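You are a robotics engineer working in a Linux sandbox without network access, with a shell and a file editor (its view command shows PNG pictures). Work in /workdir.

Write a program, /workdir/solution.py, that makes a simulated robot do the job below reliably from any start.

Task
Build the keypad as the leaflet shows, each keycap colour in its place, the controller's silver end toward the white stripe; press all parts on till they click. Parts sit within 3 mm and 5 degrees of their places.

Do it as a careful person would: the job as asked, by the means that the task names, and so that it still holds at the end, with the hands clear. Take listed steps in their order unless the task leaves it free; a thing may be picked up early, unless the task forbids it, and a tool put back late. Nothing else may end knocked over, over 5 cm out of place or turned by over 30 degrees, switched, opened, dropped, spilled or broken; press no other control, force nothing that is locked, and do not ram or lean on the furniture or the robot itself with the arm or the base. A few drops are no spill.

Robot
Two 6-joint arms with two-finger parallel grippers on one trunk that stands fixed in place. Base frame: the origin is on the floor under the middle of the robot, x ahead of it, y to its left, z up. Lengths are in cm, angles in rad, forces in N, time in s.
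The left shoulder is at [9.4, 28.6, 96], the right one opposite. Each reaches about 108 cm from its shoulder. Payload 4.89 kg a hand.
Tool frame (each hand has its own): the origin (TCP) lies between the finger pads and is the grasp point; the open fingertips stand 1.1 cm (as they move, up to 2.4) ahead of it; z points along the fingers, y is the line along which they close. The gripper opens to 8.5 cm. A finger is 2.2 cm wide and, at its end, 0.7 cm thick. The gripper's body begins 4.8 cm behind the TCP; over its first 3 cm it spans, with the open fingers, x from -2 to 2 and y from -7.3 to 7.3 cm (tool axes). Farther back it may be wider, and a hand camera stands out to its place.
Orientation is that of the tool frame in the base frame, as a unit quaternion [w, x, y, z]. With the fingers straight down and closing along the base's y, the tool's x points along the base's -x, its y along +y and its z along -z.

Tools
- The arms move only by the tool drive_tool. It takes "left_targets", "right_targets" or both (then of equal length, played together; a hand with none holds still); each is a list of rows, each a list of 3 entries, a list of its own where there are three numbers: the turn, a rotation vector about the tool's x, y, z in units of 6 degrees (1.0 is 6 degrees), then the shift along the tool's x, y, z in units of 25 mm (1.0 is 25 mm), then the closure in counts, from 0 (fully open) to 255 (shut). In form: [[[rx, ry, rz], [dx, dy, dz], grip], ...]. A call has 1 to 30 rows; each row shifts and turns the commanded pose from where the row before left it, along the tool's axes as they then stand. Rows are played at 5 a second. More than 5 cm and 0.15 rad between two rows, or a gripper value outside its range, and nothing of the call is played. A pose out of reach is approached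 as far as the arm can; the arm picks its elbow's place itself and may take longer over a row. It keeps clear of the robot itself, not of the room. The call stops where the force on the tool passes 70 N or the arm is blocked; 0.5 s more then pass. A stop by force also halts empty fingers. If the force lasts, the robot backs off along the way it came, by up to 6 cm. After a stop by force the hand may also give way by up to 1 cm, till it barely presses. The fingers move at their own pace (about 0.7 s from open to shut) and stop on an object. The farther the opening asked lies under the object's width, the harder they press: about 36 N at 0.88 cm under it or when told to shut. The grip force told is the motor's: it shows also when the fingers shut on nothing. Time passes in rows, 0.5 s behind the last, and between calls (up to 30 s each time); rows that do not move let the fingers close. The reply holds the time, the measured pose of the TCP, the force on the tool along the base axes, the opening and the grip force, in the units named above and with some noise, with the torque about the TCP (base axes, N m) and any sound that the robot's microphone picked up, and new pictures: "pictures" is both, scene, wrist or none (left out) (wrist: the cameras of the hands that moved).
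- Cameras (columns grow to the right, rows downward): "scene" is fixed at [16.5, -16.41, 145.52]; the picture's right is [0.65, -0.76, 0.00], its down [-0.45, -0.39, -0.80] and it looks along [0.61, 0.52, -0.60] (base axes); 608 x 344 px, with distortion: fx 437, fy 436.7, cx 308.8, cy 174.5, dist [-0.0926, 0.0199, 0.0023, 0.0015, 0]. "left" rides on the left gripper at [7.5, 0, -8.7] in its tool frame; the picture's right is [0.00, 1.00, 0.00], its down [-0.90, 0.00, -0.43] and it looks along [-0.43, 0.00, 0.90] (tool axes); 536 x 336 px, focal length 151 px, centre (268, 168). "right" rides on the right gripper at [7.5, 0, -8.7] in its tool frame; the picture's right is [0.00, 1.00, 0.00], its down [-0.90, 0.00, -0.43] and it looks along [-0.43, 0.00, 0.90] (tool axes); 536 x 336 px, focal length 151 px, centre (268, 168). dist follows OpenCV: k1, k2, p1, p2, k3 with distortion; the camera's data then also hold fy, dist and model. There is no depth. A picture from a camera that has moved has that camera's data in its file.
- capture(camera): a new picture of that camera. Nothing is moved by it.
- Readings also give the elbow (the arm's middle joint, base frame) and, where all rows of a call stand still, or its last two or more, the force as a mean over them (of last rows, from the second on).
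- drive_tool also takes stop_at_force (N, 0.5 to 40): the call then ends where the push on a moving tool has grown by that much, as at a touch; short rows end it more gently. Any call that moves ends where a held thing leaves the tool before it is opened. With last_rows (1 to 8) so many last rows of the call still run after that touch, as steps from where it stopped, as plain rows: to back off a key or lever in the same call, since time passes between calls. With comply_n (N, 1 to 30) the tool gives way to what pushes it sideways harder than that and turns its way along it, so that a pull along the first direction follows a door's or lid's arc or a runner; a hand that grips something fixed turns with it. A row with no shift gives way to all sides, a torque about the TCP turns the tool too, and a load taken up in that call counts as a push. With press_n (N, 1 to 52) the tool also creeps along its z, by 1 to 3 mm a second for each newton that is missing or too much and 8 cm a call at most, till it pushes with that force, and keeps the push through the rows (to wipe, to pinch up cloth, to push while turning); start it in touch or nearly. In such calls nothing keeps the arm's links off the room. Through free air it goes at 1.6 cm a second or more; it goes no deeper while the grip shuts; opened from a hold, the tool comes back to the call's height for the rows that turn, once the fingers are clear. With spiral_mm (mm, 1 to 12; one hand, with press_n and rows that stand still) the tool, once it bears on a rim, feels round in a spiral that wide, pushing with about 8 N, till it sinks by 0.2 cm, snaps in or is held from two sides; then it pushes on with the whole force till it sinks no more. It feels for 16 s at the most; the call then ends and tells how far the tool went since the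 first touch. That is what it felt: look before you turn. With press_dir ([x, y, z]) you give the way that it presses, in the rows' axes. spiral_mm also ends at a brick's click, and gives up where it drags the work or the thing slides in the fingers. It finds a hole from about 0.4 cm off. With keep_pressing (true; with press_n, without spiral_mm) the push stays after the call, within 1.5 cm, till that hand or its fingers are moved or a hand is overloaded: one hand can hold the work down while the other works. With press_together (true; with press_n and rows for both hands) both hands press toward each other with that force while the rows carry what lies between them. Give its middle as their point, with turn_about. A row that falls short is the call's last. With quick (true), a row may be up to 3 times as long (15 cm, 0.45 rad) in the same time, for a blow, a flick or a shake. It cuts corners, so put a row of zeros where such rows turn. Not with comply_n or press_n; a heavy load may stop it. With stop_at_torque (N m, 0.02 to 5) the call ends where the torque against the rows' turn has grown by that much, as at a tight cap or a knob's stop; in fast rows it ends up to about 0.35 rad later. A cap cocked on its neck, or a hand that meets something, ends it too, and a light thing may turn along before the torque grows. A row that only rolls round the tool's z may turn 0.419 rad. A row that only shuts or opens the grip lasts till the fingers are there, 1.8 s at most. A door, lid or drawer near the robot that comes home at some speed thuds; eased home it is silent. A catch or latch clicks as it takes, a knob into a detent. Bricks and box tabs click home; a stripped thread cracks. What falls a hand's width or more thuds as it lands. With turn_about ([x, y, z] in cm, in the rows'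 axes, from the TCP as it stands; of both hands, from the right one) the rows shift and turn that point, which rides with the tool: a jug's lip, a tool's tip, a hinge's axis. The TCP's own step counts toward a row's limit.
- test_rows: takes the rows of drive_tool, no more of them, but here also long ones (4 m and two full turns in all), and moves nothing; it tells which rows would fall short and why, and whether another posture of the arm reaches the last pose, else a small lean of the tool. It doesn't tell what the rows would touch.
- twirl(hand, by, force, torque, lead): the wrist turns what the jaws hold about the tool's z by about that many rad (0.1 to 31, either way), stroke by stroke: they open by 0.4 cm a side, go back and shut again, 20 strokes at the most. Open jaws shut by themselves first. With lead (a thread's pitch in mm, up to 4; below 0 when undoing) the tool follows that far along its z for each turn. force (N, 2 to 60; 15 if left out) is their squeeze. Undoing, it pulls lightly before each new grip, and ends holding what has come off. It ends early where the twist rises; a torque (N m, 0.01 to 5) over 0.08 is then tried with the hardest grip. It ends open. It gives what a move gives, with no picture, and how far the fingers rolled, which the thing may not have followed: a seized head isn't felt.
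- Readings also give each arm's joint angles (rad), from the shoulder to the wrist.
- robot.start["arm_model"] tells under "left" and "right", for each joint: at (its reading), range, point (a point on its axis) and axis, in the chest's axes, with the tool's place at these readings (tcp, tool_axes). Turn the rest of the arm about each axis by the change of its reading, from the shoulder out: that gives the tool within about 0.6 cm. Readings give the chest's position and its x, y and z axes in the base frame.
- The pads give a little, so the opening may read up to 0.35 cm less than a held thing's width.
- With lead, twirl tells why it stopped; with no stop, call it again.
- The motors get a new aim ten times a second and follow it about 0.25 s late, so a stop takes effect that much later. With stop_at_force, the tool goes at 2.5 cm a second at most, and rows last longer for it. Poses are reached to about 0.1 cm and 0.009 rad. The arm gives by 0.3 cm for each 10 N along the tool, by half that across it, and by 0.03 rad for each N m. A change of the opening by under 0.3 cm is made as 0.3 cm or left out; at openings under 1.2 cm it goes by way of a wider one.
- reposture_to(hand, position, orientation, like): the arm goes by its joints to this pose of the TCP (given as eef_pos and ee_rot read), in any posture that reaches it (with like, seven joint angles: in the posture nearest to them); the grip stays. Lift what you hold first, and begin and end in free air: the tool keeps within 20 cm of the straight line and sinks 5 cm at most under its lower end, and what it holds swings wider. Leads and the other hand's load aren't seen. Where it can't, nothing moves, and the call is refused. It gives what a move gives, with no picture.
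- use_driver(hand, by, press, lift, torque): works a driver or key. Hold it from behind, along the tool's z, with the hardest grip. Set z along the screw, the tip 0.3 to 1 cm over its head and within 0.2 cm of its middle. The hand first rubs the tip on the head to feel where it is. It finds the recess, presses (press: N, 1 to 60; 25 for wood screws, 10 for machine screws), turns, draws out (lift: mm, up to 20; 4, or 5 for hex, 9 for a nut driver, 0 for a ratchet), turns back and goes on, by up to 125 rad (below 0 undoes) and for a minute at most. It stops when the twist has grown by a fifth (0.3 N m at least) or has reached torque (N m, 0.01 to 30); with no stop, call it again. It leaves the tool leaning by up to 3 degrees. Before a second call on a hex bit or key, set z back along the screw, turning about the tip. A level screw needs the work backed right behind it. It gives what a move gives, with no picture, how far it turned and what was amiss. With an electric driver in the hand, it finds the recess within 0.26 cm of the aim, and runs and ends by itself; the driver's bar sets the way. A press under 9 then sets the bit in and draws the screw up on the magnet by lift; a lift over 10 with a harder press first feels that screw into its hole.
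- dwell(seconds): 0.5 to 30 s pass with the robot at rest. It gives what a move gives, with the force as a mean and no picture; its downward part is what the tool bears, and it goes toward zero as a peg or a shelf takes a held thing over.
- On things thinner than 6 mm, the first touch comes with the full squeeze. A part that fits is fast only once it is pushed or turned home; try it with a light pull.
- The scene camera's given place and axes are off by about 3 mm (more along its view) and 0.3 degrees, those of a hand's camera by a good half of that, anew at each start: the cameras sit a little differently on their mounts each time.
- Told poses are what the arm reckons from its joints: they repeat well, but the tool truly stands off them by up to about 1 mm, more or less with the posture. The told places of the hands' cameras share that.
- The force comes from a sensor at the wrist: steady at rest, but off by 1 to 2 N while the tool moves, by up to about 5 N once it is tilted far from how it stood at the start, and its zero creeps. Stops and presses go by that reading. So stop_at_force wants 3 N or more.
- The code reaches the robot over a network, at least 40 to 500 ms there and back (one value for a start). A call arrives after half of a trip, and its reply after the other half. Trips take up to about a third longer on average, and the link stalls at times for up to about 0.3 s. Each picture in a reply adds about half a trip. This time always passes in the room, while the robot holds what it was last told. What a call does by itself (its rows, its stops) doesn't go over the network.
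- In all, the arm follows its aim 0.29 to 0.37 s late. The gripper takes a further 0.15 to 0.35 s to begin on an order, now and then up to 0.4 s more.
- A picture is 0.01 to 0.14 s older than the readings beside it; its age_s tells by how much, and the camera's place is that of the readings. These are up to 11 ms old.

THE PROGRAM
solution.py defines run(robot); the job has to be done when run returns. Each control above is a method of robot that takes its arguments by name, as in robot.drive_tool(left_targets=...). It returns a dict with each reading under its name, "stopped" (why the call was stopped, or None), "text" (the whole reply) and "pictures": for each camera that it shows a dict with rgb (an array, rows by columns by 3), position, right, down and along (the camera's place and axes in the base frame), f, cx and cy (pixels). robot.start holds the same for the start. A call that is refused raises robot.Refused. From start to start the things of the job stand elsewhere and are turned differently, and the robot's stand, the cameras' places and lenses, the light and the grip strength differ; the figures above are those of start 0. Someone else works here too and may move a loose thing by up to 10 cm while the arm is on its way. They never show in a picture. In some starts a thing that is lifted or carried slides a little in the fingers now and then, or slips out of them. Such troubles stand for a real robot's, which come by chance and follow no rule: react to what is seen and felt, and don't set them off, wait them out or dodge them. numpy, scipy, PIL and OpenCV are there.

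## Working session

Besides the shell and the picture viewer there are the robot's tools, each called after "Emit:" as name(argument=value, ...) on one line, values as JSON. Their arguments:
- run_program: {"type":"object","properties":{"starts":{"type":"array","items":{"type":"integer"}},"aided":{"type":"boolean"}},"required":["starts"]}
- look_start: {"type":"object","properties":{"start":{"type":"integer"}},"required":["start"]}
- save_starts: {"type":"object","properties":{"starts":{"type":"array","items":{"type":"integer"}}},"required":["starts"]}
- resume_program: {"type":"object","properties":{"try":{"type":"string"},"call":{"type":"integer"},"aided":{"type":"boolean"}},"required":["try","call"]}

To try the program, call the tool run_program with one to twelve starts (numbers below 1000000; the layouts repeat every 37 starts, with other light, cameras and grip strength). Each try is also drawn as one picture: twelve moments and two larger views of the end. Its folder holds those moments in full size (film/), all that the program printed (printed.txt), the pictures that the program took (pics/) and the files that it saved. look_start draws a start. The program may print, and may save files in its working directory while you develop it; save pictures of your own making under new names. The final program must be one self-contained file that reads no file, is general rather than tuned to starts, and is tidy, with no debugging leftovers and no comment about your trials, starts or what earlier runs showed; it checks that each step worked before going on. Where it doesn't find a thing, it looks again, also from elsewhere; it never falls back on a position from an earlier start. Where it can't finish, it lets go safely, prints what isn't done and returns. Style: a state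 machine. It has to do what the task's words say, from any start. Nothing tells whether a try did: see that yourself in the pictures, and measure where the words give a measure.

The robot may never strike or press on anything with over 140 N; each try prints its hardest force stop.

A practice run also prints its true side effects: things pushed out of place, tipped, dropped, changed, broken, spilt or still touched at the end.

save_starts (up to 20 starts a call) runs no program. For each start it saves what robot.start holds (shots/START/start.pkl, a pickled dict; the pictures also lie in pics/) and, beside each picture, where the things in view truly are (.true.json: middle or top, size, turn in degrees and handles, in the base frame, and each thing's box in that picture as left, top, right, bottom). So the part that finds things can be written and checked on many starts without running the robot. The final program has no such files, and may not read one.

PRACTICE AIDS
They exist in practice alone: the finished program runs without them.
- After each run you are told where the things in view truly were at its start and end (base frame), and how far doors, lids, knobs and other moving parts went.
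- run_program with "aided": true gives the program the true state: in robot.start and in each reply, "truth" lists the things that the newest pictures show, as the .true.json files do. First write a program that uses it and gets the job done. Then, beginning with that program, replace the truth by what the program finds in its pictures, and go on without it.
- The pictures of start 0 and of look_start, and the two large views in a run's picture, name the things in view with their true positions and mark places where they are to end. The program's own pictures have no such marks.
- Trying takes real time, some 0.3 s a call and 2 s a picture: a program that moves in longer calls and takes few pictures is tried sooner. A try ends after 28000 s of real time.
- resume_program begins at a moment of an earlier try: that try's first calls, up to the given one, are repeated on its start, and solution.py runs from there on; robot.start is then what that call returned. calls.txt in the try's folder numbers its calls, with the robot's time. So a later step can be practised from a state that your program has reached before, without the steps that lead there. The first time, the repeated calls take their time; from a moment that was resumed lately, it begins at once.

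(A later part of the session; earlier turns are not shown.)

View /workdir/v/a.png

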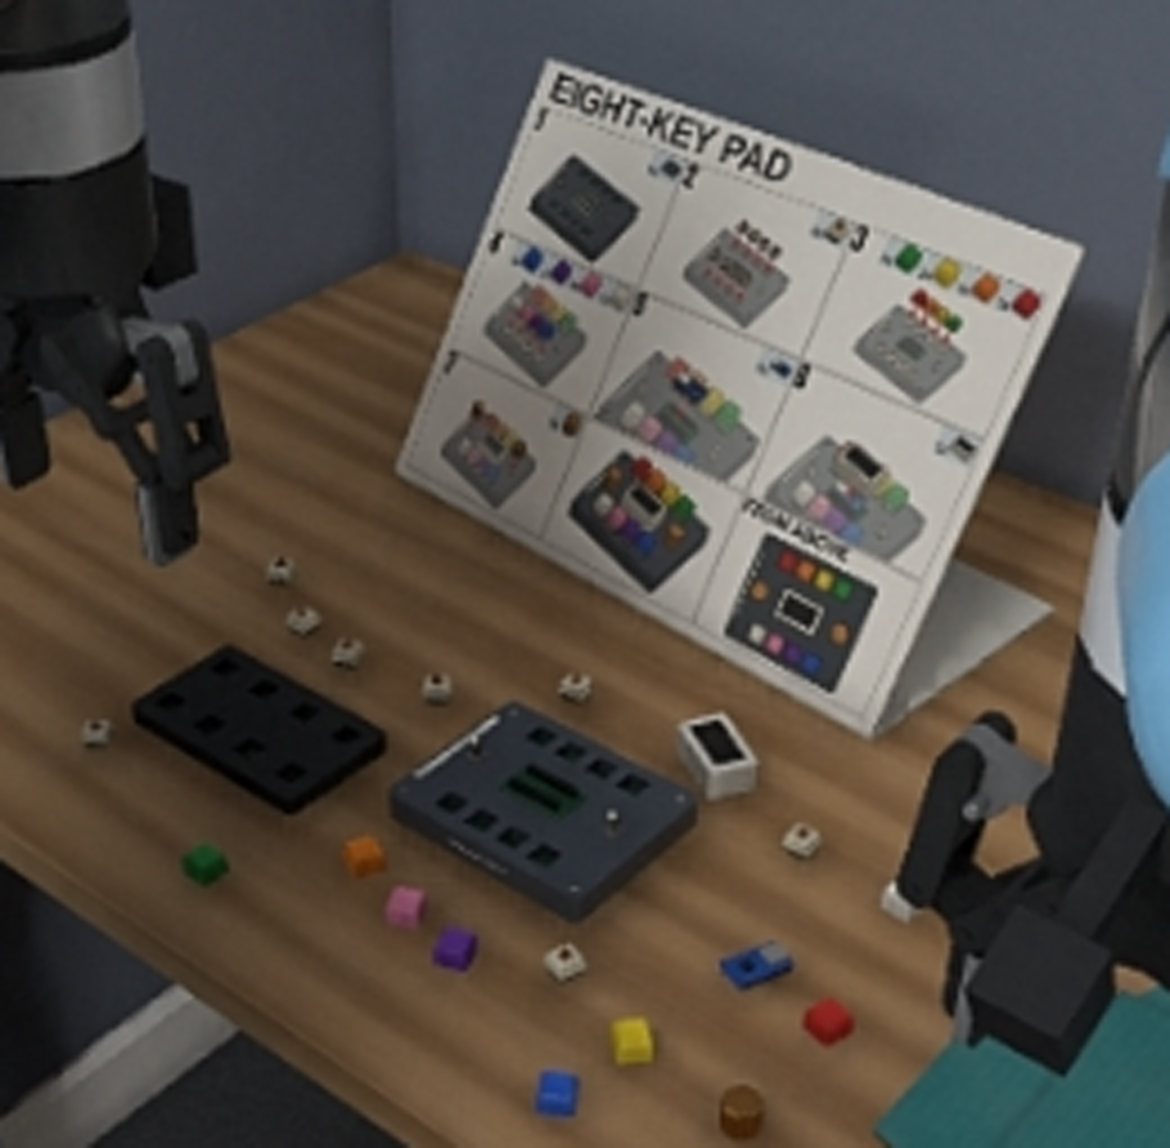

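View /workdir/v/sheet0.png

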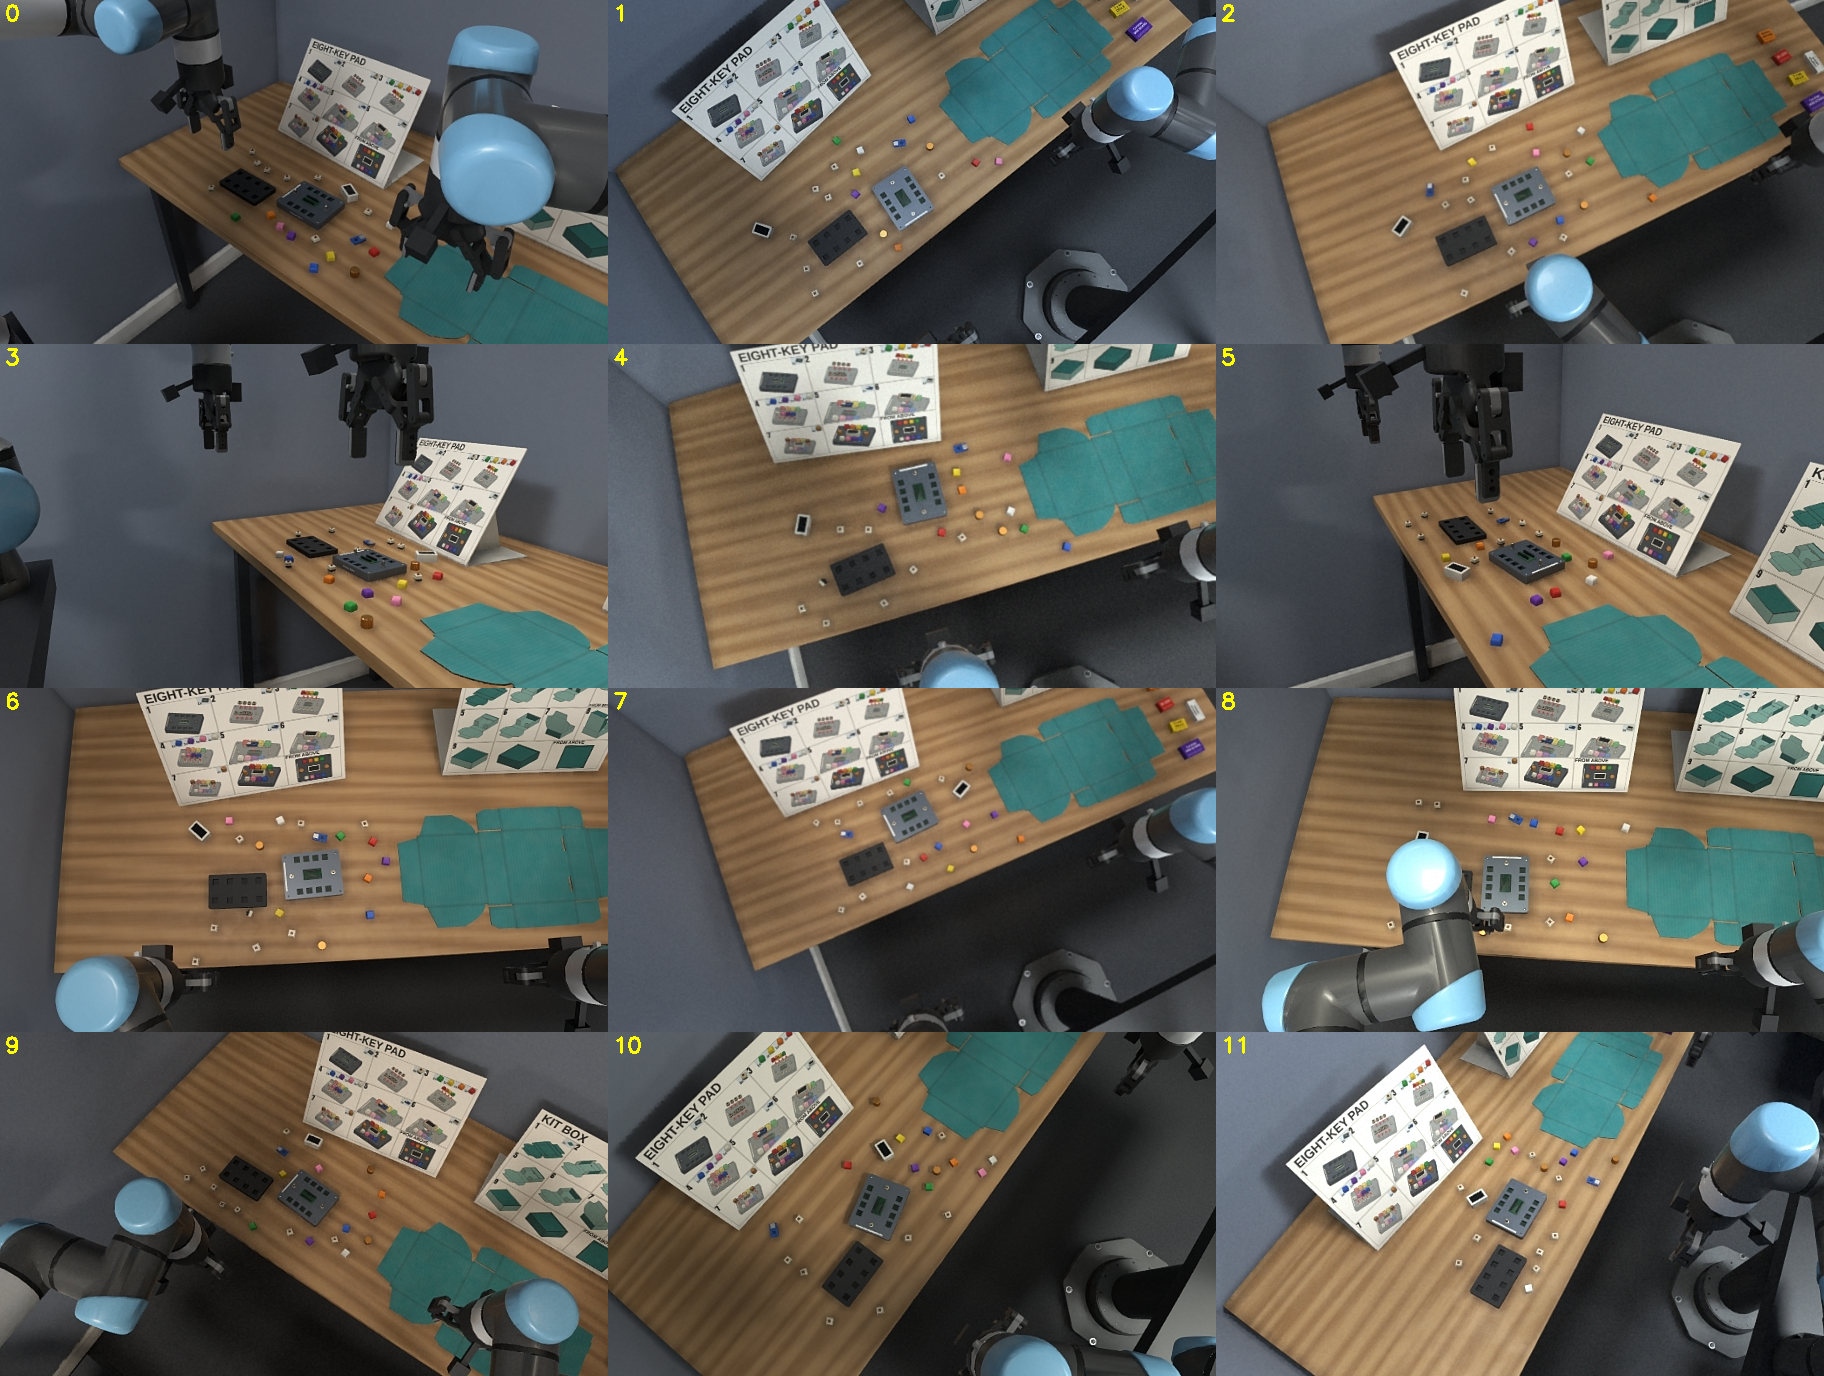

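View /workdir/v/sheet12.png

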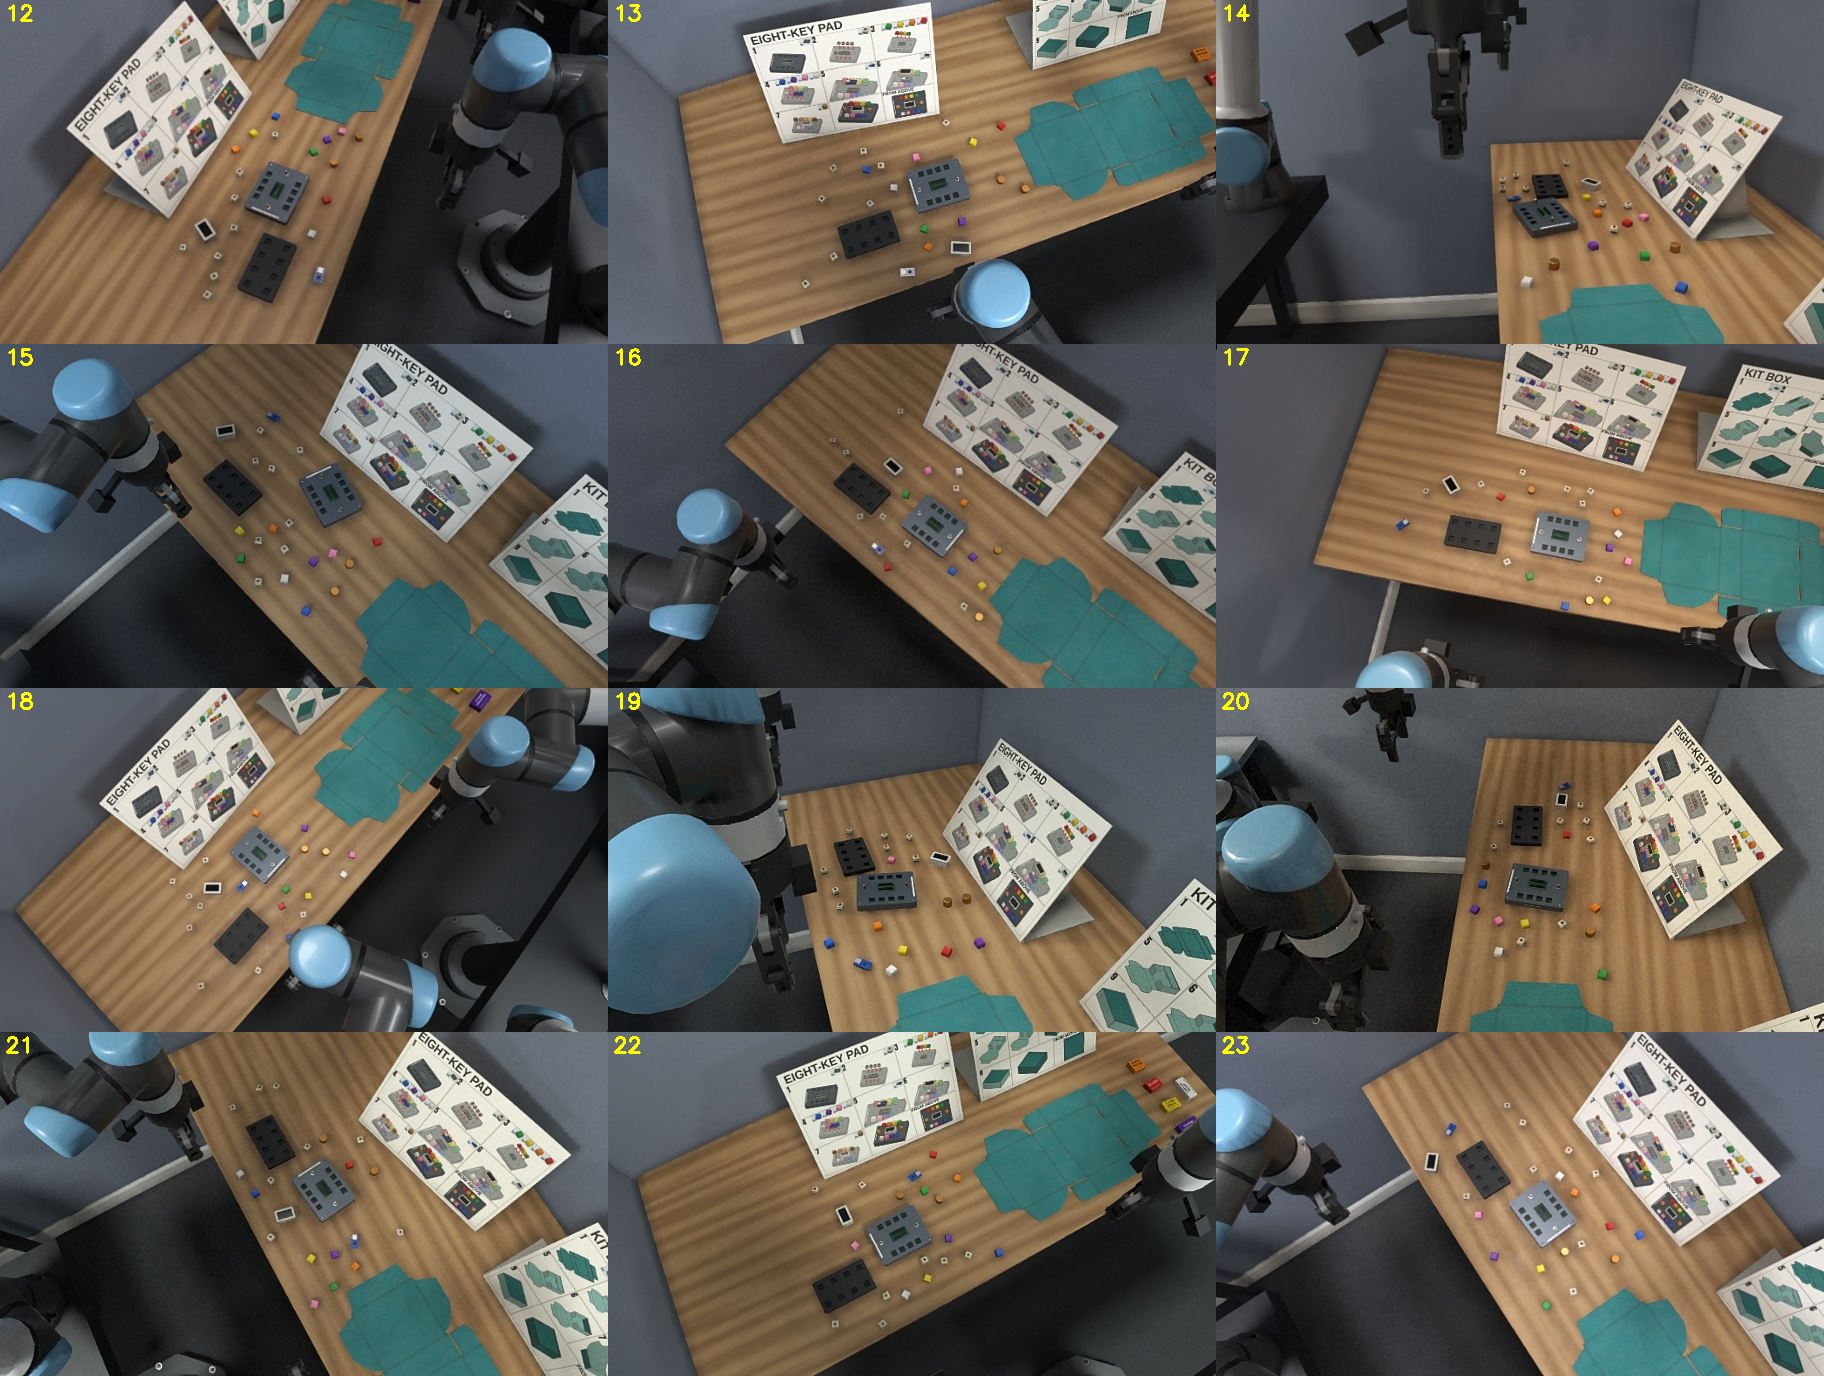

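```bash
cd /workdir; cat > tools/tr.py <<'E'
import json,pickle,numpy as np,collections
def truth(i):
    out=[]
    for c in ('scene','left','right'):
        for t in json.load(open(f'/workdir/shots/{i}/pics/000_{c}.true.json'))['things']:
            if not any(o['name']==t['name'] and o.get('centre')==t.get('centre') for o in out): out.append(t)
    return out
def start(i): return pickle.load(open(f'/workdir/shots/{i}/start.pkl','rb'))
E
python3 -c "
import sys; sys.path.insert(0,'tools')
from tr import *
names=collections.Counter(); keys=set()
for i in range(37):
    T=truth(i); d=start(i)
    for t in T: names[(t['name'],tuple(t.get('size',())),t.get('tilt'))]+=1; keys|=set(t)
    case=[t for t in T if t['name']=='keypad case']
    P=np.array([t['centre'] for t in T if 'key' in t['name'] or 'contr' in t['name'] or 'knob' in t['name']])
    print(i,len(T),case[0]['centre'],case[0]['yaw'],P.min(0)[:2],P.max(0)[:2],d['left_eef_pos'],d['right_eef_pos'],d['pictures']['scene']['position'],d['pictures']['scene']['f'],d['pictures']['left']['f'],d['pictures']['right']['f'], d['chest position'])
for n in sorted(names,key=str): print(n,names[n])
print(keys)
"
```

```text
0 16 [79.5, 36.2, 75.7] -90.0 [64.6 15.5] [89.4 64.3] [56.63, 40.87, 104.17] [55.79, -5.2, 103.26] [ 16.5  -16.41 145.52] 437.0 151.1 151.1 [-0.01, 0.01, 96.0]
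1 16 [72.1, 34.3, 75.7] -5.0 [63.  8.] [95.8 68.1] [43.15, 47.86, 104.51] [56.03, 1.75, 98.93] [ 58.6   40.79 177.99] 398.4 151.1 151.1 [-0.0, -0.0, 95.99]
2 16 [78.9, 36.0, 75.7] -89.0 [64.4  6. ] [95.9 67.1] [54.19, 42.68, 100.45] [55.93, -3.73, 109.07] [ 53.63  47.44 177.74] 414.8 151.1 151.1 [0.0, -0.01, 96.0]
3 16 [79.2, 35.2, 75.7] -87.0 [63.6 17.6] [94.9 65.3] [48.41, 44.8, 101.75] [56.03, 1.28, 103.54] [ 24.9  -40.53 108.05] 437.0 151.1 151.1 [0.0, 0.0, 95.99]
4 16 [86.3, 36.0, 75.7] 177.0 [62.8 12.5] [94.7 65. ] [51.21, 42.23, 104.88] [55.93, 3.15, 102.8] [ 60.36  43.26 176.54] 437.0 151.1 151.1 [-0.0, 0.0, 96.02]
5 16 [80.7, 31.2, 75.7] 100.0 [63.3 17.9] [98.4 67.7] [55.91, 57.71, 100.31] [56.0, -2.26, 106.56] [ 40.33 -42.56 120.02] 437.0 151.1 151.1 [0.01, 0.0, 96.01]
6 16 [79.7, 31.3, 75.7] -87.0 [61.  16.3] [94.2 59. ] [57.78, 54.17, 105.14] [55.84, -4.69, 102.55] [ 59.81  33.04 176.38] 437.0 151.1 151.1 [0.0, -0.01, 95.99]
7 16 [87.3, 37.2, 75.7] -87.0 [68.9 10.7] [97.3 64.8] [43.25, 53.22, 108.47] [55.8, 4.87, 103.51] [ 58.43  47.59 178.61] 378.7 151.1 151.1 [-0.0, -0.01, 96.0]
8 16 [75.8, 38.9, 75.7] -178.0 [64.4 10.5] [95.9 64.4] [60.32, 43.99, 101.75] [56.05, -1.27, 100.09] [ 46.58  32.25 173.09] 437.0 151.1 151.1 [0.02, -0.0, 96.0]
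9 16 [79.1, 35.8, 75.7] -95.0 [64.2 18.8] [94.9 67.7] [48.25, 39.44, 99.41] [64.22, -7.69, 98.75] [ 43.99  11.81 172.24] 387.7 151.1 151.1 [0.01, 0.02, 95.98]
10 16 [84.2, 37.3, 75.7] -75.0 [69.  11.1] [101.4  65.4] [50.67, 50.25, 107.89] [55.57, -7.3, 105.64] [ 62.67  50.57 177.97] 437.0 151.1 151.1 [-0.01, 0.01, 96.0]
11 16 [79.5, 36.2, 75.7] -90.0 [65.6 17.5] [95.5 55.8] [44.18, 39.64, 104.68] [55.95, -3.29, 106.6] [ 55.53  75.59 166.08] 397.1 151.1 151.1 [0.01, -0.0, 96.0]
12 16 [80.0, 41.3, 75.7] -92.0 [63.7 18.2] [95.  69.1] [46.46, 41.5, 100.71] [47.18, 3.93, 99.94] [ 54.74  85.58 162.26] 428.2 151.1 151.1 [0.0, 0.01, 96.0]
13 16 [80.5, 33.8, 75.7] -93.0 [63.  12.3] [96.  71.2] [51.81, 39.87, 100.02] [55.53, -7.67, 105.78] [ 51.24  49.05 178.92] 437.0 151.1 151.1 [0.02, 0.02, 96.0]
14 16 [70.8, 36.1, 75.7] 105.0 [62.4 12.5] [93.6 69.6] [62.9, 48.86, 107.76] [55.62, -7.12, 108.2] [ 58.66 -51.93 121.61] 437.0 151.1 151.1 [0.02, -0.01, 96.01]
15 16 [90.1, 35.3, 75.7] -108.0 [63.2 19.3] [95.7 66.8] [59.73, 46.36, 105.47] [55.98, 2.08, 104.58] [ 55.03   7.32 172.33] 437.0 151.1 151.1 [-0.0, 0.0, 96.01]
16 16 [78.6, 32.3, 75.7] 91.0 [62.9 13.8] [98.8 69.5] [45.69, 46.73, 99.46] [55.28, -9.26, 104.03] [ 49.27  13.21 180.88] 437.0 151.1 151.1 [0.01, -0.01, 96.0]
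17 16 [77.9, 31.7, 75.7] -91.0 [63.9 13.7] [93.8 72.5] [42.75, 48.48, 102.43] [55.92, 2.89, 100.92] [ 49.56  35.8  174.51] 403.3 151.1 151.1 [0.0, -0.01, 95.99]
18 16 [86.2, 33.9, 75.7] 1.0 [64.9 16.8] [99.3 70.3] [56.19, 45.27, 101.19] [56.02, 2.91, 99.64] [ 56.52  46.63 175.87] 373.9 151.1 151.1 [0.0, 0.01, 96.01]
19 16 [78.6, 37.9, 75.7] 166.0 [62.3 15.8] [95.1 65. ] [59.46, 44.12, 106.74] [56.01, -1.66, 107.62] [ 60.22 -35.4  144.27] 437.0 151.1 151.1 [0.01, 0.0, 96.0]
20 16 [77.7, 33.5, 75.7] -8.0 [66.4 12.4] [91.7 69.8] [45.18, 54.26, 99.29] [55.94, -4.24, 103.72] [ 77.57 -26.39 157.76] 437.0 151.1 151.1 [0.01, 0.0, 95.98]
21 16 [80.2, 35.3, 75.7] -84.0 [62.7 11.6] [95.6 69.6] [57.42, 48.93, 106.0] [55.96, -2.86, 101.41] [ 61.4   10.01 175.14] 413.7 151.1 151.1 [0.0, 0.01, 95.99]
22 16 [79.5, 36.2, 75.7] -90.0 [62.2 15.5] [101.   59.4] [43.74, 45.64, 107.59] [55.98, 0.9, 107.82] [ 52.01  45.9  174.04] 411.3 151.1 151.1 [0.0, 0.01, 96.01]
23 16 [80.5, 35.9, 75.7] 92.0 [64.7 16.4] [97.4 68. ] [46.37, 53.0, 107.12] [47.3, 3.56, 107.19] [ 62.6   14.91 177.67] 437.0 151.1 151.1 [0.02, 0.0, 95.99]
24 16 [79.5, 36.2, 75.7] -90.0 [65.4 15.9] [96.4 62.7] [43.14, 47.14, 107.83] [55.68, -6.28, 105.38] [ 48.09  55.07 174.2 ] 437.0 151.1 151.1 [-0.01, 0.01, 95.98]
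25 16 [79.9, 49.5, 75.7] 3.0 [65.1 26.7] [94.7 77.2] [49.74, 49.64, 102.58] [56.03, 0.89, 99.47] [ 47.53  66.1  173.94] 390.3 151.1 151.1 [0.0, 0.01, 95.99]
26 16 [80.0, 34.9, 75.7] -94.0 [63.6 12.8] [98.6 62.3] [47.81, 37.51, 104.07] [56.0, 0.5, 103.24] [ 50.57  47.45 174.38] 437.0 151.1 151.1 [0.01, -0.01, 96.01]
27 16 [80.6, 35.5, 75.7] -93.0 [61.5 11.1] [92.5 68.9] [62.78, 47.68, 107.85] [55.63, -6.95, 103.94] [ 14.57  -9.56 151.37] 437.0 151.1 151.1 [-0.01, -0.02, 96.01]
28 16 [79.5, 48.1, 75.7] -90.0 [63.6 20.7] [98.2 80.7] [54.74, 55.16, 102.99] [55.83, 4.5, 105.94] [ 31.34   6.11 162.9 ] 437.0 151.1 151.1 [-0.01, -0.01, 96.02]
29 16 [78.1, 33.2, 75.7] 97.0 [63.5 13.2] [89.5 69.6] [50.43, 55.95, 104.69] [55.97, -2.4, 108.43] [ 70.87 -31.55 151.19] 437.0 151.1 151.1 [-0.02, 0.01, 96.0]
30 16 [79.5, 35.6, 75.7] -88.0 [63.1 15.8] [95.1 56.3] [53.9, 58.03, 100.79] [56.02, -0.31, 102.04] [ 59.16  26.7  181.37] 407.7 151.1 151.1 [-0.0, -0.02, 95.98]
31 16 [82.5, 38.0, 75.7] -89.0 [63.3  8.4] [93.6 66.7] [53.92, 51.9, 100.43] [55.97, -3.38, 99.96] [ 20.15 -12.02 148.42] 436.8 151.1 151.1 [-0.0, -0.0, 96.01]
32 16 [78.9, 37.7, 75.7] -88.0 [62.3 11.3] [96.5 69.8] [49.25, 48.75, 98.22] [55.62, -6.9, 108.61] [ 63.55 -46.51 138.01] 437.0 151.1 151.1 [-0.0, -0.01, 96.0]
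33 16 [82.3, 37.4, 75.7] -81.0 [60.7  9.6] [98.8 65.8] [46.89, 48.08, 101.11] [56.0, 0.62, 99.02] [ 49.5   82.16 163.36] 386.7 151.1 151.1 [0.0, 0.01, 95.99]
34 16 [78.1, 35.5, 75.7] -91.0 [65.2 13.2] [95.7 66.8] [52.7, 50.83, 102.27] [55.19, -9.72, 108.15] [ 55.83 -28.18 163.14] 437.0 151.1 151.1 [-0.0, -0.01, 96.0]
35 16 [76.7, 35.5, 75.7] -7.0 [61.3 12.8] [96.4 71.5] [43.03, 41.67, 101.96] [56.05, -0.62, 100.94] [ 36.94  44.16 173.85] 405.4 151.1 151.1 [-0.0, 0.01, 96.01]
36 16 [75.7, 34.4, 75.7] 151.0 [63.   5.8] [94.  71.2] [47.81, 47.2, 102.17] [55.76, -5.62, 104.09] [ 60.49  36.25 179.62] 373.7 151.1 151.1 [0.01, -0.01, 96.0]
('controller board', (3.4, 1.9, 1.2), 0) 37
('green keycap', (1.8, 1.8, 1.2), 0) 37
('key switch', (1.6, 1.6, 1.8), 0) 257
('key switch', (1.6, 1.6, 1.8), 102) 2
('keypad case', (13.6, 10.8, 3.4), 0) 37
('keypad screen', (4.8, 3.0, 1.9), 0) 37
('orange keycap', (1.8, 1.8, 1.2), 0) 37
('pink keycap', (1.8, 1.8, 1.2), 0) 37
('red keycap', (1.8, 1.8, 1.2), 0) 37
('white keycap', (1.8, 1.8, 1.2), 0) 37
('yellow keycap', (1.8, 1.8, 1.2), 0) 37
{'size', 'yaw', 'box', 'tilt', 'name', 'foot_top_z', 'centre'}
```

```bash
cd /workdir; cat > tools/base.py <<'E'
import numpy as np, pickle, os, time
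from scipy.spatial.transform import Rotation as Rot
def quat_R(q): return Rot.from_quat([q[1],q[2],q[3],q[0]]).as_matrix()
def down(yaw=0.0,tilt=0.0):
    R=np.diag([-1.,1,-1])
    return Rot.from_euler('z',yaw).as_matrix()@R@Rot.from_euler('y',tilt).as_matrix()
class X:
    def __init__(s,robot,hand='left'):
        s.r=robot; s.last=robot.start; s.h=hand; s.g={'left':0,'right':0}; s.log=[]
    def pose(s,h=None):
        h=h or s.h
        return np.array(s.last[h+'_eef_pos'],float),quat_R(s.last[h+'_ee_rot'])
    def rows(s,p0,R0,p1,R1,step=4.5,g=0):
        rv=Rot.from_matrix(R0.T@R1).as_rotvec()
        n=max(1,int(np.ceil(max(np.linalg.norm(p1-p0)/step,np.linalg.norm(rv)/0.14))))
        out=[];R=R0
        for i in range(n):
            out.append([list(map(float,rv/n/np.radians(6))),list(map(float,R.T@(p1-p0)/n/2.5)),int(g)])
            R=R@Rot.from_rotvec(rv/n).as_matrix()
        return out
    def drive(s,rows,h=None,**k):
        h=h or s.h
        while rows:
            s.last=s.r.drive_tool(**{h+'_targets':rows[:30]},**k); rows=rows[30:]
        return s.last
    def go(s,p,R=None,h=None,step=4.5,g=None,hold=0,**k):
        h=h or s.h
        if g is not None: s.g[h]=g
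        p0,R0=s.pose(h); R=R0 if R is None else R
        rows=s.rows(p0,R0,np.array(p,float),R,step,s.g[h])+[[[0,0,0],[0,0,0],int(s.g[h])]]*hold
        r=s.drive(rows,h,**k)
        p1,R1=s.pose(h)
        print('go',np.round(p,2),'err',np.round(p1-p,3),np.round(Rot.from_matrix(R1@R.T).as_rotvec(),4),r['stopped'],'t',r['clock'],'F',r[h+'_contact_force'],'w',r[h+'_width'],r[h+'_finger_force'])
        return r
    def snap(s,name,cam=None):
        cam=cam or s.h
        r=s.r.capture(camera=cam)
        d=dict(r['pictures'][cam]); d['name']=name; d['cam']=cam
        d['read']={k:v for k,v in (r if s.h+'_eef_pos' in r else s.last).items() if k not in('pictures','text')}
        s.log.append(d); return d
    def save(s,f='log.pkl'): pickle.dump(s.log,open(f,'wb'))
E
cat tools/base.py > solution.py; cat >> solution.py <<'E'
def run(robot):
    print(os.getcwd(), os.path.exists('/workdir/tools/base.py'), dir(robot))
    x=X(robot)
    T=robot.start['truth']; print(T)
    r=x.go([75,36,95],down()); print(r['text']); x.snap('over')
    print(robot.capture(camera='left').keys())
    x.go([79.5,36.2,86],down()); x.snap('case86')
    x.go([82,36.2,80.5],down()); x.snap('case80')
    x.go([82,36.2,80.5],down(),g=255,hold=4); x.snap('case80shut')
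    x.go([82,36.2,90],down(),g=0)
    x.go([85,36.2,80.5],down(0,0.44)); x.snap('tiltA')
    x.go([82,36.2,90],down(0,0))
    x.go([79.5,38,80.5],down(np.pi/2)); x.snap('case90')
    x.go([79.5,38,90],down(0))
    for n,p in dict(ctrl=[78,20.4],screen=[89.4,31.6],sw=[84,57],tray=[78,53],caps=[71,39],knob=[70,17]).items():
        x.go([p[0],p[1],84],down()); x.go([p[0],p[1],79],down()); x.snap(n); x.go([p[0],p[1],84],down())
    x.go([80,40,95],down(0,-0.6)); x.snap('leaf1')
    x.go([92,40,92],down(0,-0.6)); x.snap('leaf2')
    x.go([80,40,95],down())
    x.save()
E
```

```text
(no output)
```

Emit:
look_start(start=6)

```text
clock: 0.0
left_eef_pos: [57.78, 54.17, 105.14]
left_ee_rot: [0.0, -0.002, 1.0, 0.001]
left_contact_force: [0.0, 0.0, 0.0]
left_ft_torque: [0.0, 0.0, 0.0]
left_width: 8.51
left_finger_force: 0.2
left_joint angles: [-0.485, 0.077, 0.0, 1.726, 1.805, 1.573, -0.482]
left_elbow: [9.21, 42.9, 138.4]
right_eef_pos: [55.84, -4.69, 102.55]
right_ee_rot: [0.0, 0.0, 1.0, 0.0]
right_contact_force: [0.0, 0.0, 0.0]
right_ft_torque: [0.0, 0.0, 0.0]
right_width: 8.51
right_finger_force: 0.0
right_joint angles: [0.426, 0.307, 0.0, 1.515, 1.822, 1.571, 0.426]
right_elbow: [17.39, -35.99, 136.51]
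chest position: [0.0, -0.01, 95.99]
chest axes: [[1.0, -0.0004, 0.0], [0.0004, 1.0, 0.0], [0.0, 0.0, 1.0]]
pictures: runs/003_start6/pics/000_scene.png, runs/003_start6/pics/000_right.png, runs/003_start6/pics/000_left.png
```

Emit:
run_program(starts=[0], aided=true)

```text
start 0: the program ran to its end; ended at 53 s after 45 calls; force stops 0; side effects: none; picture: runs/004_start0/film.png
truly, at the start (base frame, cm): keypad case middle [79.5, 36.2, 75.7], turned -90.0 degrees; controller board middle [77.4, 20.4, 74.6], turned 158.0 degrees; keypad screen middle [89.4, 31.6, 75.0], turned 60.0 degrees; key switch middle [86.6, 64.3, 74.9], turned 115.0 degrees; red keycap middle [76.6, 15.5, 74.6], turned -104.0 degrees; key switch middle [67.9, 60.3, 74.9], turned 37.0 degrees; orange keycap middle [70.6, 41.2, 74.6], turned -26.0 degrees; key switch middle [83.0, 54.7, 74.9], turned -157.0 degrees; yellow keycap middle [69.4, 22.1, 74.6], turned 139.0 degrees; key switch middle [89.2, 41.8, 74.9], turned 96.0 degrees; green keycap middle [64.6, 47.4, 74.6], turned -3.0 degrees; key switch middle [83.6, 59.2, 74.9], turned 4.0 degrees; white keycap middle [86.6, 17.3, 74.6], turned 176.0 degrees; key switch middle [83.8, 48.0, 74.9], turned -54.0 degrees; pink keycap middle [69.2, 36.8, 74.6], turned 26.0 degrees; key switch middle [71.1, 27.7, 74.9], turned 162.0 degrees
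truly, at the end (base frame, cm): keypad case middle [79.5, 36.2, 75.7], turned -90.0 degrees; controller board middle [77.4, 20.4, 74.6], turned 158.0 degrees; keypad screen middle [89.4, 31.6, 75.0], turned 60.0 degrees; key switch middle [86.6, 64.3, 74.9], turned 115.0 degrees; red keycap middle [76.6, 15.5, 74.6], turned -104.0 degrees; key switch middle [67.9, 60.3, 74.9], turned 37.0 degrees; orange keycap middle [70.6, 41.2, 74.6], turned -26.0 degrees; key switch middle [83.0, 54.7, 74.9], turned -157.0 degrees; yellow keycap middle [69.4, 22.1, 74.6], turned 139.0 degrees; key switch middle [89.2, 41.8, 74.9], turned 96.0 degrees; green keycap middle [64.6, 47.4, 74.6], turned -3.0 degrees; key switch middle [83.6, 59.2, 74.9], turned 4.0 degrees; white keycap middle [86.6, 17.3, 74.6], turned 176.0 degrees; key switch middle [83.8, 48.0, 74.9], turned -54.0 degrees; pink keycap middle [69.2, 36.8, 74.6], turned 26.0 degrees; key switch middle [71.1, 27.7, 74.9], turned 162.0 degrees
4  0.006  0.   ] None t 12.4 F [-0.5, -0.4, -0.3] w 8.52 0.1
go [79.5 38.  80.5] err [ 0.    0.1  -0.02] [ 0.0071 -0.0014  0.0028] None t 15.6 F [-0.3, -0.1, -0.2] w 8.52 0.0
go [79.5 38.  90. ] err [-0.02  0.03 -0.02] [-0.006 -0.006 -0.002] None t 19.0 F [-0.6, 0.0, -0.5] w 8.52 0.0
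go [78.  20.4 84. ] err [-0.06 -0.03 -0.05] [0.006 0.004 0.002] None t 20.8 F [-0.7, 0.1, 0.4] w 8.52 0.1
go [78.  20.4 79. ] err [-0.05 -0.03 -0.01] [-0.002 -0.002  0.002] None t 22.1 F [-0.4, 0.2, -0.4] w 8.52 0.1
go [78.  20.4 84. ] err [ 0.01  0.04 -0.07] [-0.002 -0.002 -0.008] None t 23.5 F [-0.2, 0.4, -0.4] w 8.52 0.1
go [89.4 31.6 84. ] err [ 0.06 -0.05  0.13] [0.006 0.004 0.   ] None t 26.1 F [-0.6, -0.1, -0.8] w 8.52 0.1
go [89.4 31.6 79. ] err [-0.05 -0.03 -0.06] [-0.006  0.006  0.   ] None t 27.4 F [-0.6, -0.5, -0.7] w 8.52 0.2
go [89.4 31.6 84. ] err [ 0.02  0.05 -0.04] [ 0.    -0.002  0.   ] None t 29.8 F [-1.2, -0.4, -0.5] w 8.52 0.1
go [84 57 84] err [-0.09  0.09 -0.01] [-0.002 -0.004  0.   ] None t 31.8 F [-0.3, -0.4, -0.3] w 8.52 0.1
go [84 57 79] err [-0.05 -0.01  0.04] [ 0.    -0.002  0.   ] None t 33.0 F [-0.5, -0.7, 0.0] w 8.52 0.2
go [84 57 84] err [ 0.08 -0.04  0.  ] [0.006 0.002 0.   ] None t 34.4 F [-0.8, -0.8, -1.1] w 8.52 0.1
go [78 53 84] err [-0.02 -0.04  0.  ] [ 0.    -0.004  0.   ] None t 35.7 F [0.1, 0.1, -0.4] w 8.52 0.0
go [78 53 79] err [ 0.05 -0.03 -0.04] [-0.002  0.002  0.   ] None t 36.9 F [-0.3, 0.0, 0.3] w 8.52 0.1
go [78 53 84] err [-0.05  0.03  0.03] [-0.002  0.     0.   ] None t 38.4 F [-0.5, -0.2, -1.2] w 8.52 0.1
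go [71 39 84] err [0.02 0.03 0.04] [ 0.    -0.002  0.   ] None t 40.0 F [-0.4, -0.1, -0.4] w 8.52 0.0
go [71 39 79] err [ 0.01  0.01 -0.04] [-0.002  0.002  0.   ] None t 41.2 F [-0.4, -0.7, -0.2] w 8.52 0.1
go [71 39 84] err [-0.05 -0.09 -0.06] [0.006 0.004 0.   ] None t 42.8 F [-0.6, -0.7, -0.6] w 8.52 0.0
go [70 17 84] err [ 0.11 -0.01  0.07] [0.002 0.002 0.   ] None t 44.6 F [-1.0, 0.5, 0.1] w 8.52 0.1
go [70 17 79] err [-0.02  0.01  0.  ] [-0.002 -0.006  0.   ] None t 45.8 F [-0.2, -1.0, 0.6] w 8.52 0.0
go [70 17 84] err [ 0.02  0.   -0.04] [-0.002  0.004  0.   ] None t 47.3 F [-1.7, -0.2, -0.4] w 8.52 0.1
go [80 40 95] err [-0.08  0.01  0.14] [-0.0013 -0.0011 -0.0025] None t 49.5 F [0.5, -1.2, -0.5] w 8.52 0.1
go [92 40 92] err [-0.04  0.03 -0.05] [-0.0024  0.0033  0.0076] None t 51.2 F [-0.2, -1.3, 0.5] w 8.52 0.1
go [80 40 95] err [ 0.1   0.05 -0.08] [ 0.004 -0.01   0.   ] None t 53.2 F [-0.2, -0.2, -0.6] w 8.52 0.0
```

```bash
cd /workdir; ls runs/004_start0 runs/004_start0/*/ | head -80; head -c 600 runs/004_start0/printed.txt; echo; grep -v "^go\|^\[{" runs/004_start0/printed.txt | tail -n +2; head -5 runs/004_start0/calls.txt | cut -c1-300; ls
```

```text
runs/004_start0:
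calls.txt
film
film.png
log.pkl
pics
printed.txt
solution.py

runs/004_start0/film/:
00_0s.png
01_5s.png
02_10s.png
03_16s.png
04_21s.png
05_26s.png
06_26s.png
07_32s.png
08_37s.png
09_43s.png
10_50s.png
11_53s.png

runs/004_start0/pics/:
000_left.json
000_left.png
000_right.json
000_right.png
000_scene.json
000_scene.png
002_left.json
002_left.png
003_left.json
003_left.png
005_left.json
005_left.png
008_left.json
008_left.png
010_left.json
010_left.png
014_left.json
014_left.png
018_left.json
018_left.png
023_left.json
023_left.png
028_left.json
028_left.png
033_left.json
033_left.png
038_left.json
038_left.png
042_left.json
042_left.png
047_left.json
047_left.png
051_left.json
051_left.png
053_left.json
053_left.png
/workdir/runs/004_start0 True ['Refused', '__class__', '__delattr__', '__dict__', '__dir__', '__doc__', '__eq__', '__firstlineno__', '__format__', '__ge__', '__getattr__', '__getattribute__', '__getstate__', '__gt__', '__hash__', '__init__', '__init_subclass__', '__le__', '__lt__', '__module__', '__ne__', '__new__', '__reduce__', '__reduce_ex__', '__repr__', '__setattr__', '__sizeof__', '__static_attributes__', '__str__', '__subclasshook__', '__weakref__', '_answer', '_n', 'start']
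[{'name': 'keypad case', 'centre': [79.5, 36.2, 75.7], 'size': [13.6, 10.8, 3.4], 'yaw': -90.0, 'tilt': 0, 'foot_
clock: 1.8
left_eef_pos: [74.96, 36.01, 95.02]
left_ee_rot: [-0.002, 0.001, 1.0, 0.001]
left_contact_force: [-0.4, -0.1, 0.0]
left_ft_torque: [-0.01, -0.07, 0.02]
left_width: 8.52
left_finger_force: 0.0
left_joint angles: [-0.108, 0.524, 0.0, 1.401, 1.922, 1.573, -0.108]
left_elbow: [27.2, 43.61, 132.79]
right_eef_pos: [55.8, -5.21, 103.26]
right_ee_rot: [0.0, 0.001, 1.0, 0.0]
right_contact_force: [-0.6, 0.2, -0.2]
right_ft_torque: [-0.02, -0.09, -0.01]
right_width: 8.52
right_finger_force: 0.0
right_joint angles: [0.419, 0.295, 0.0, 1.513, 1.808, 1.571, 0.419]
right_elbow: [17.0, -36.32, 136.7]
left joints allow a turn about the tool's z of: [2.967, -3.142]
chest position: [0.0, 0.0, 96.0]
chest axes: [[1.0, -0.0001, 0.0], [0.0001, 1.0, 0.0001], [0.0, -0.0001, 1.0]]
dict_keys(['stopped', 'text', 'taken', 'truth', 'pictures'])
1 1.8 s drive_tool
2 1.9 s capture
3 2.1 s capture
4 3.7 s drive_tool
5 3.8 s capture
pics
runs
shots
solution.py
start0
tools
v
```

```bash
cd /workdir; cat > tools/sheet.py <<'E'
import sys,cv2,pickle,numpy as np
# sheet.py log.pkl out scale cols x0 y0 x1 y1 names...
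L=pickle.load(open(sys.argv[1],'rb')); s=float(sys.argv[3]); cols=int(sys.argv[4]); x0,y0,x1,y1=map(int,sys.argv[5:9]); names=sys.argv[9:]
ims=[]
for d in L:
    if names and not any(d['name']==n or (n.endswith('*') and d['name'].startswith(n[:-1])) for n in names): continue
    im=cv2.resize(d['rgb'][y0:y1,x0:x1,::-1],None,fx=s,fy=s,interpolation=cv2.INTER_CUBIC)
    cv2.putText(im,d['name'],(5,20),0,0.6,(0,255,255),1); ims.append(im)
while len(ims)%cols: ims.append(ims[0]*0)
cv2.imwrite(sys.argv[2],np.vstack([np.hstack(ims[i:i+cols]) for i in range(0,len(ims),cols)]))
E
python3 tools/sheet.py runs/004_start0/log.pkl v/a.png 1.6 2 0 0 536 336 over case86 case80 case80shut tiltA case90
python3 tools/sheet.py runs/004_start0/log.pkl v/b.png 4 1 100 0 436 290 leaf2
python3 tools/sheet.py runs/004_start0/log.pkl v/c.png 3 3 168 90 368 260 ctrl screen sw tray caps knob
```

```text
(no output)
```

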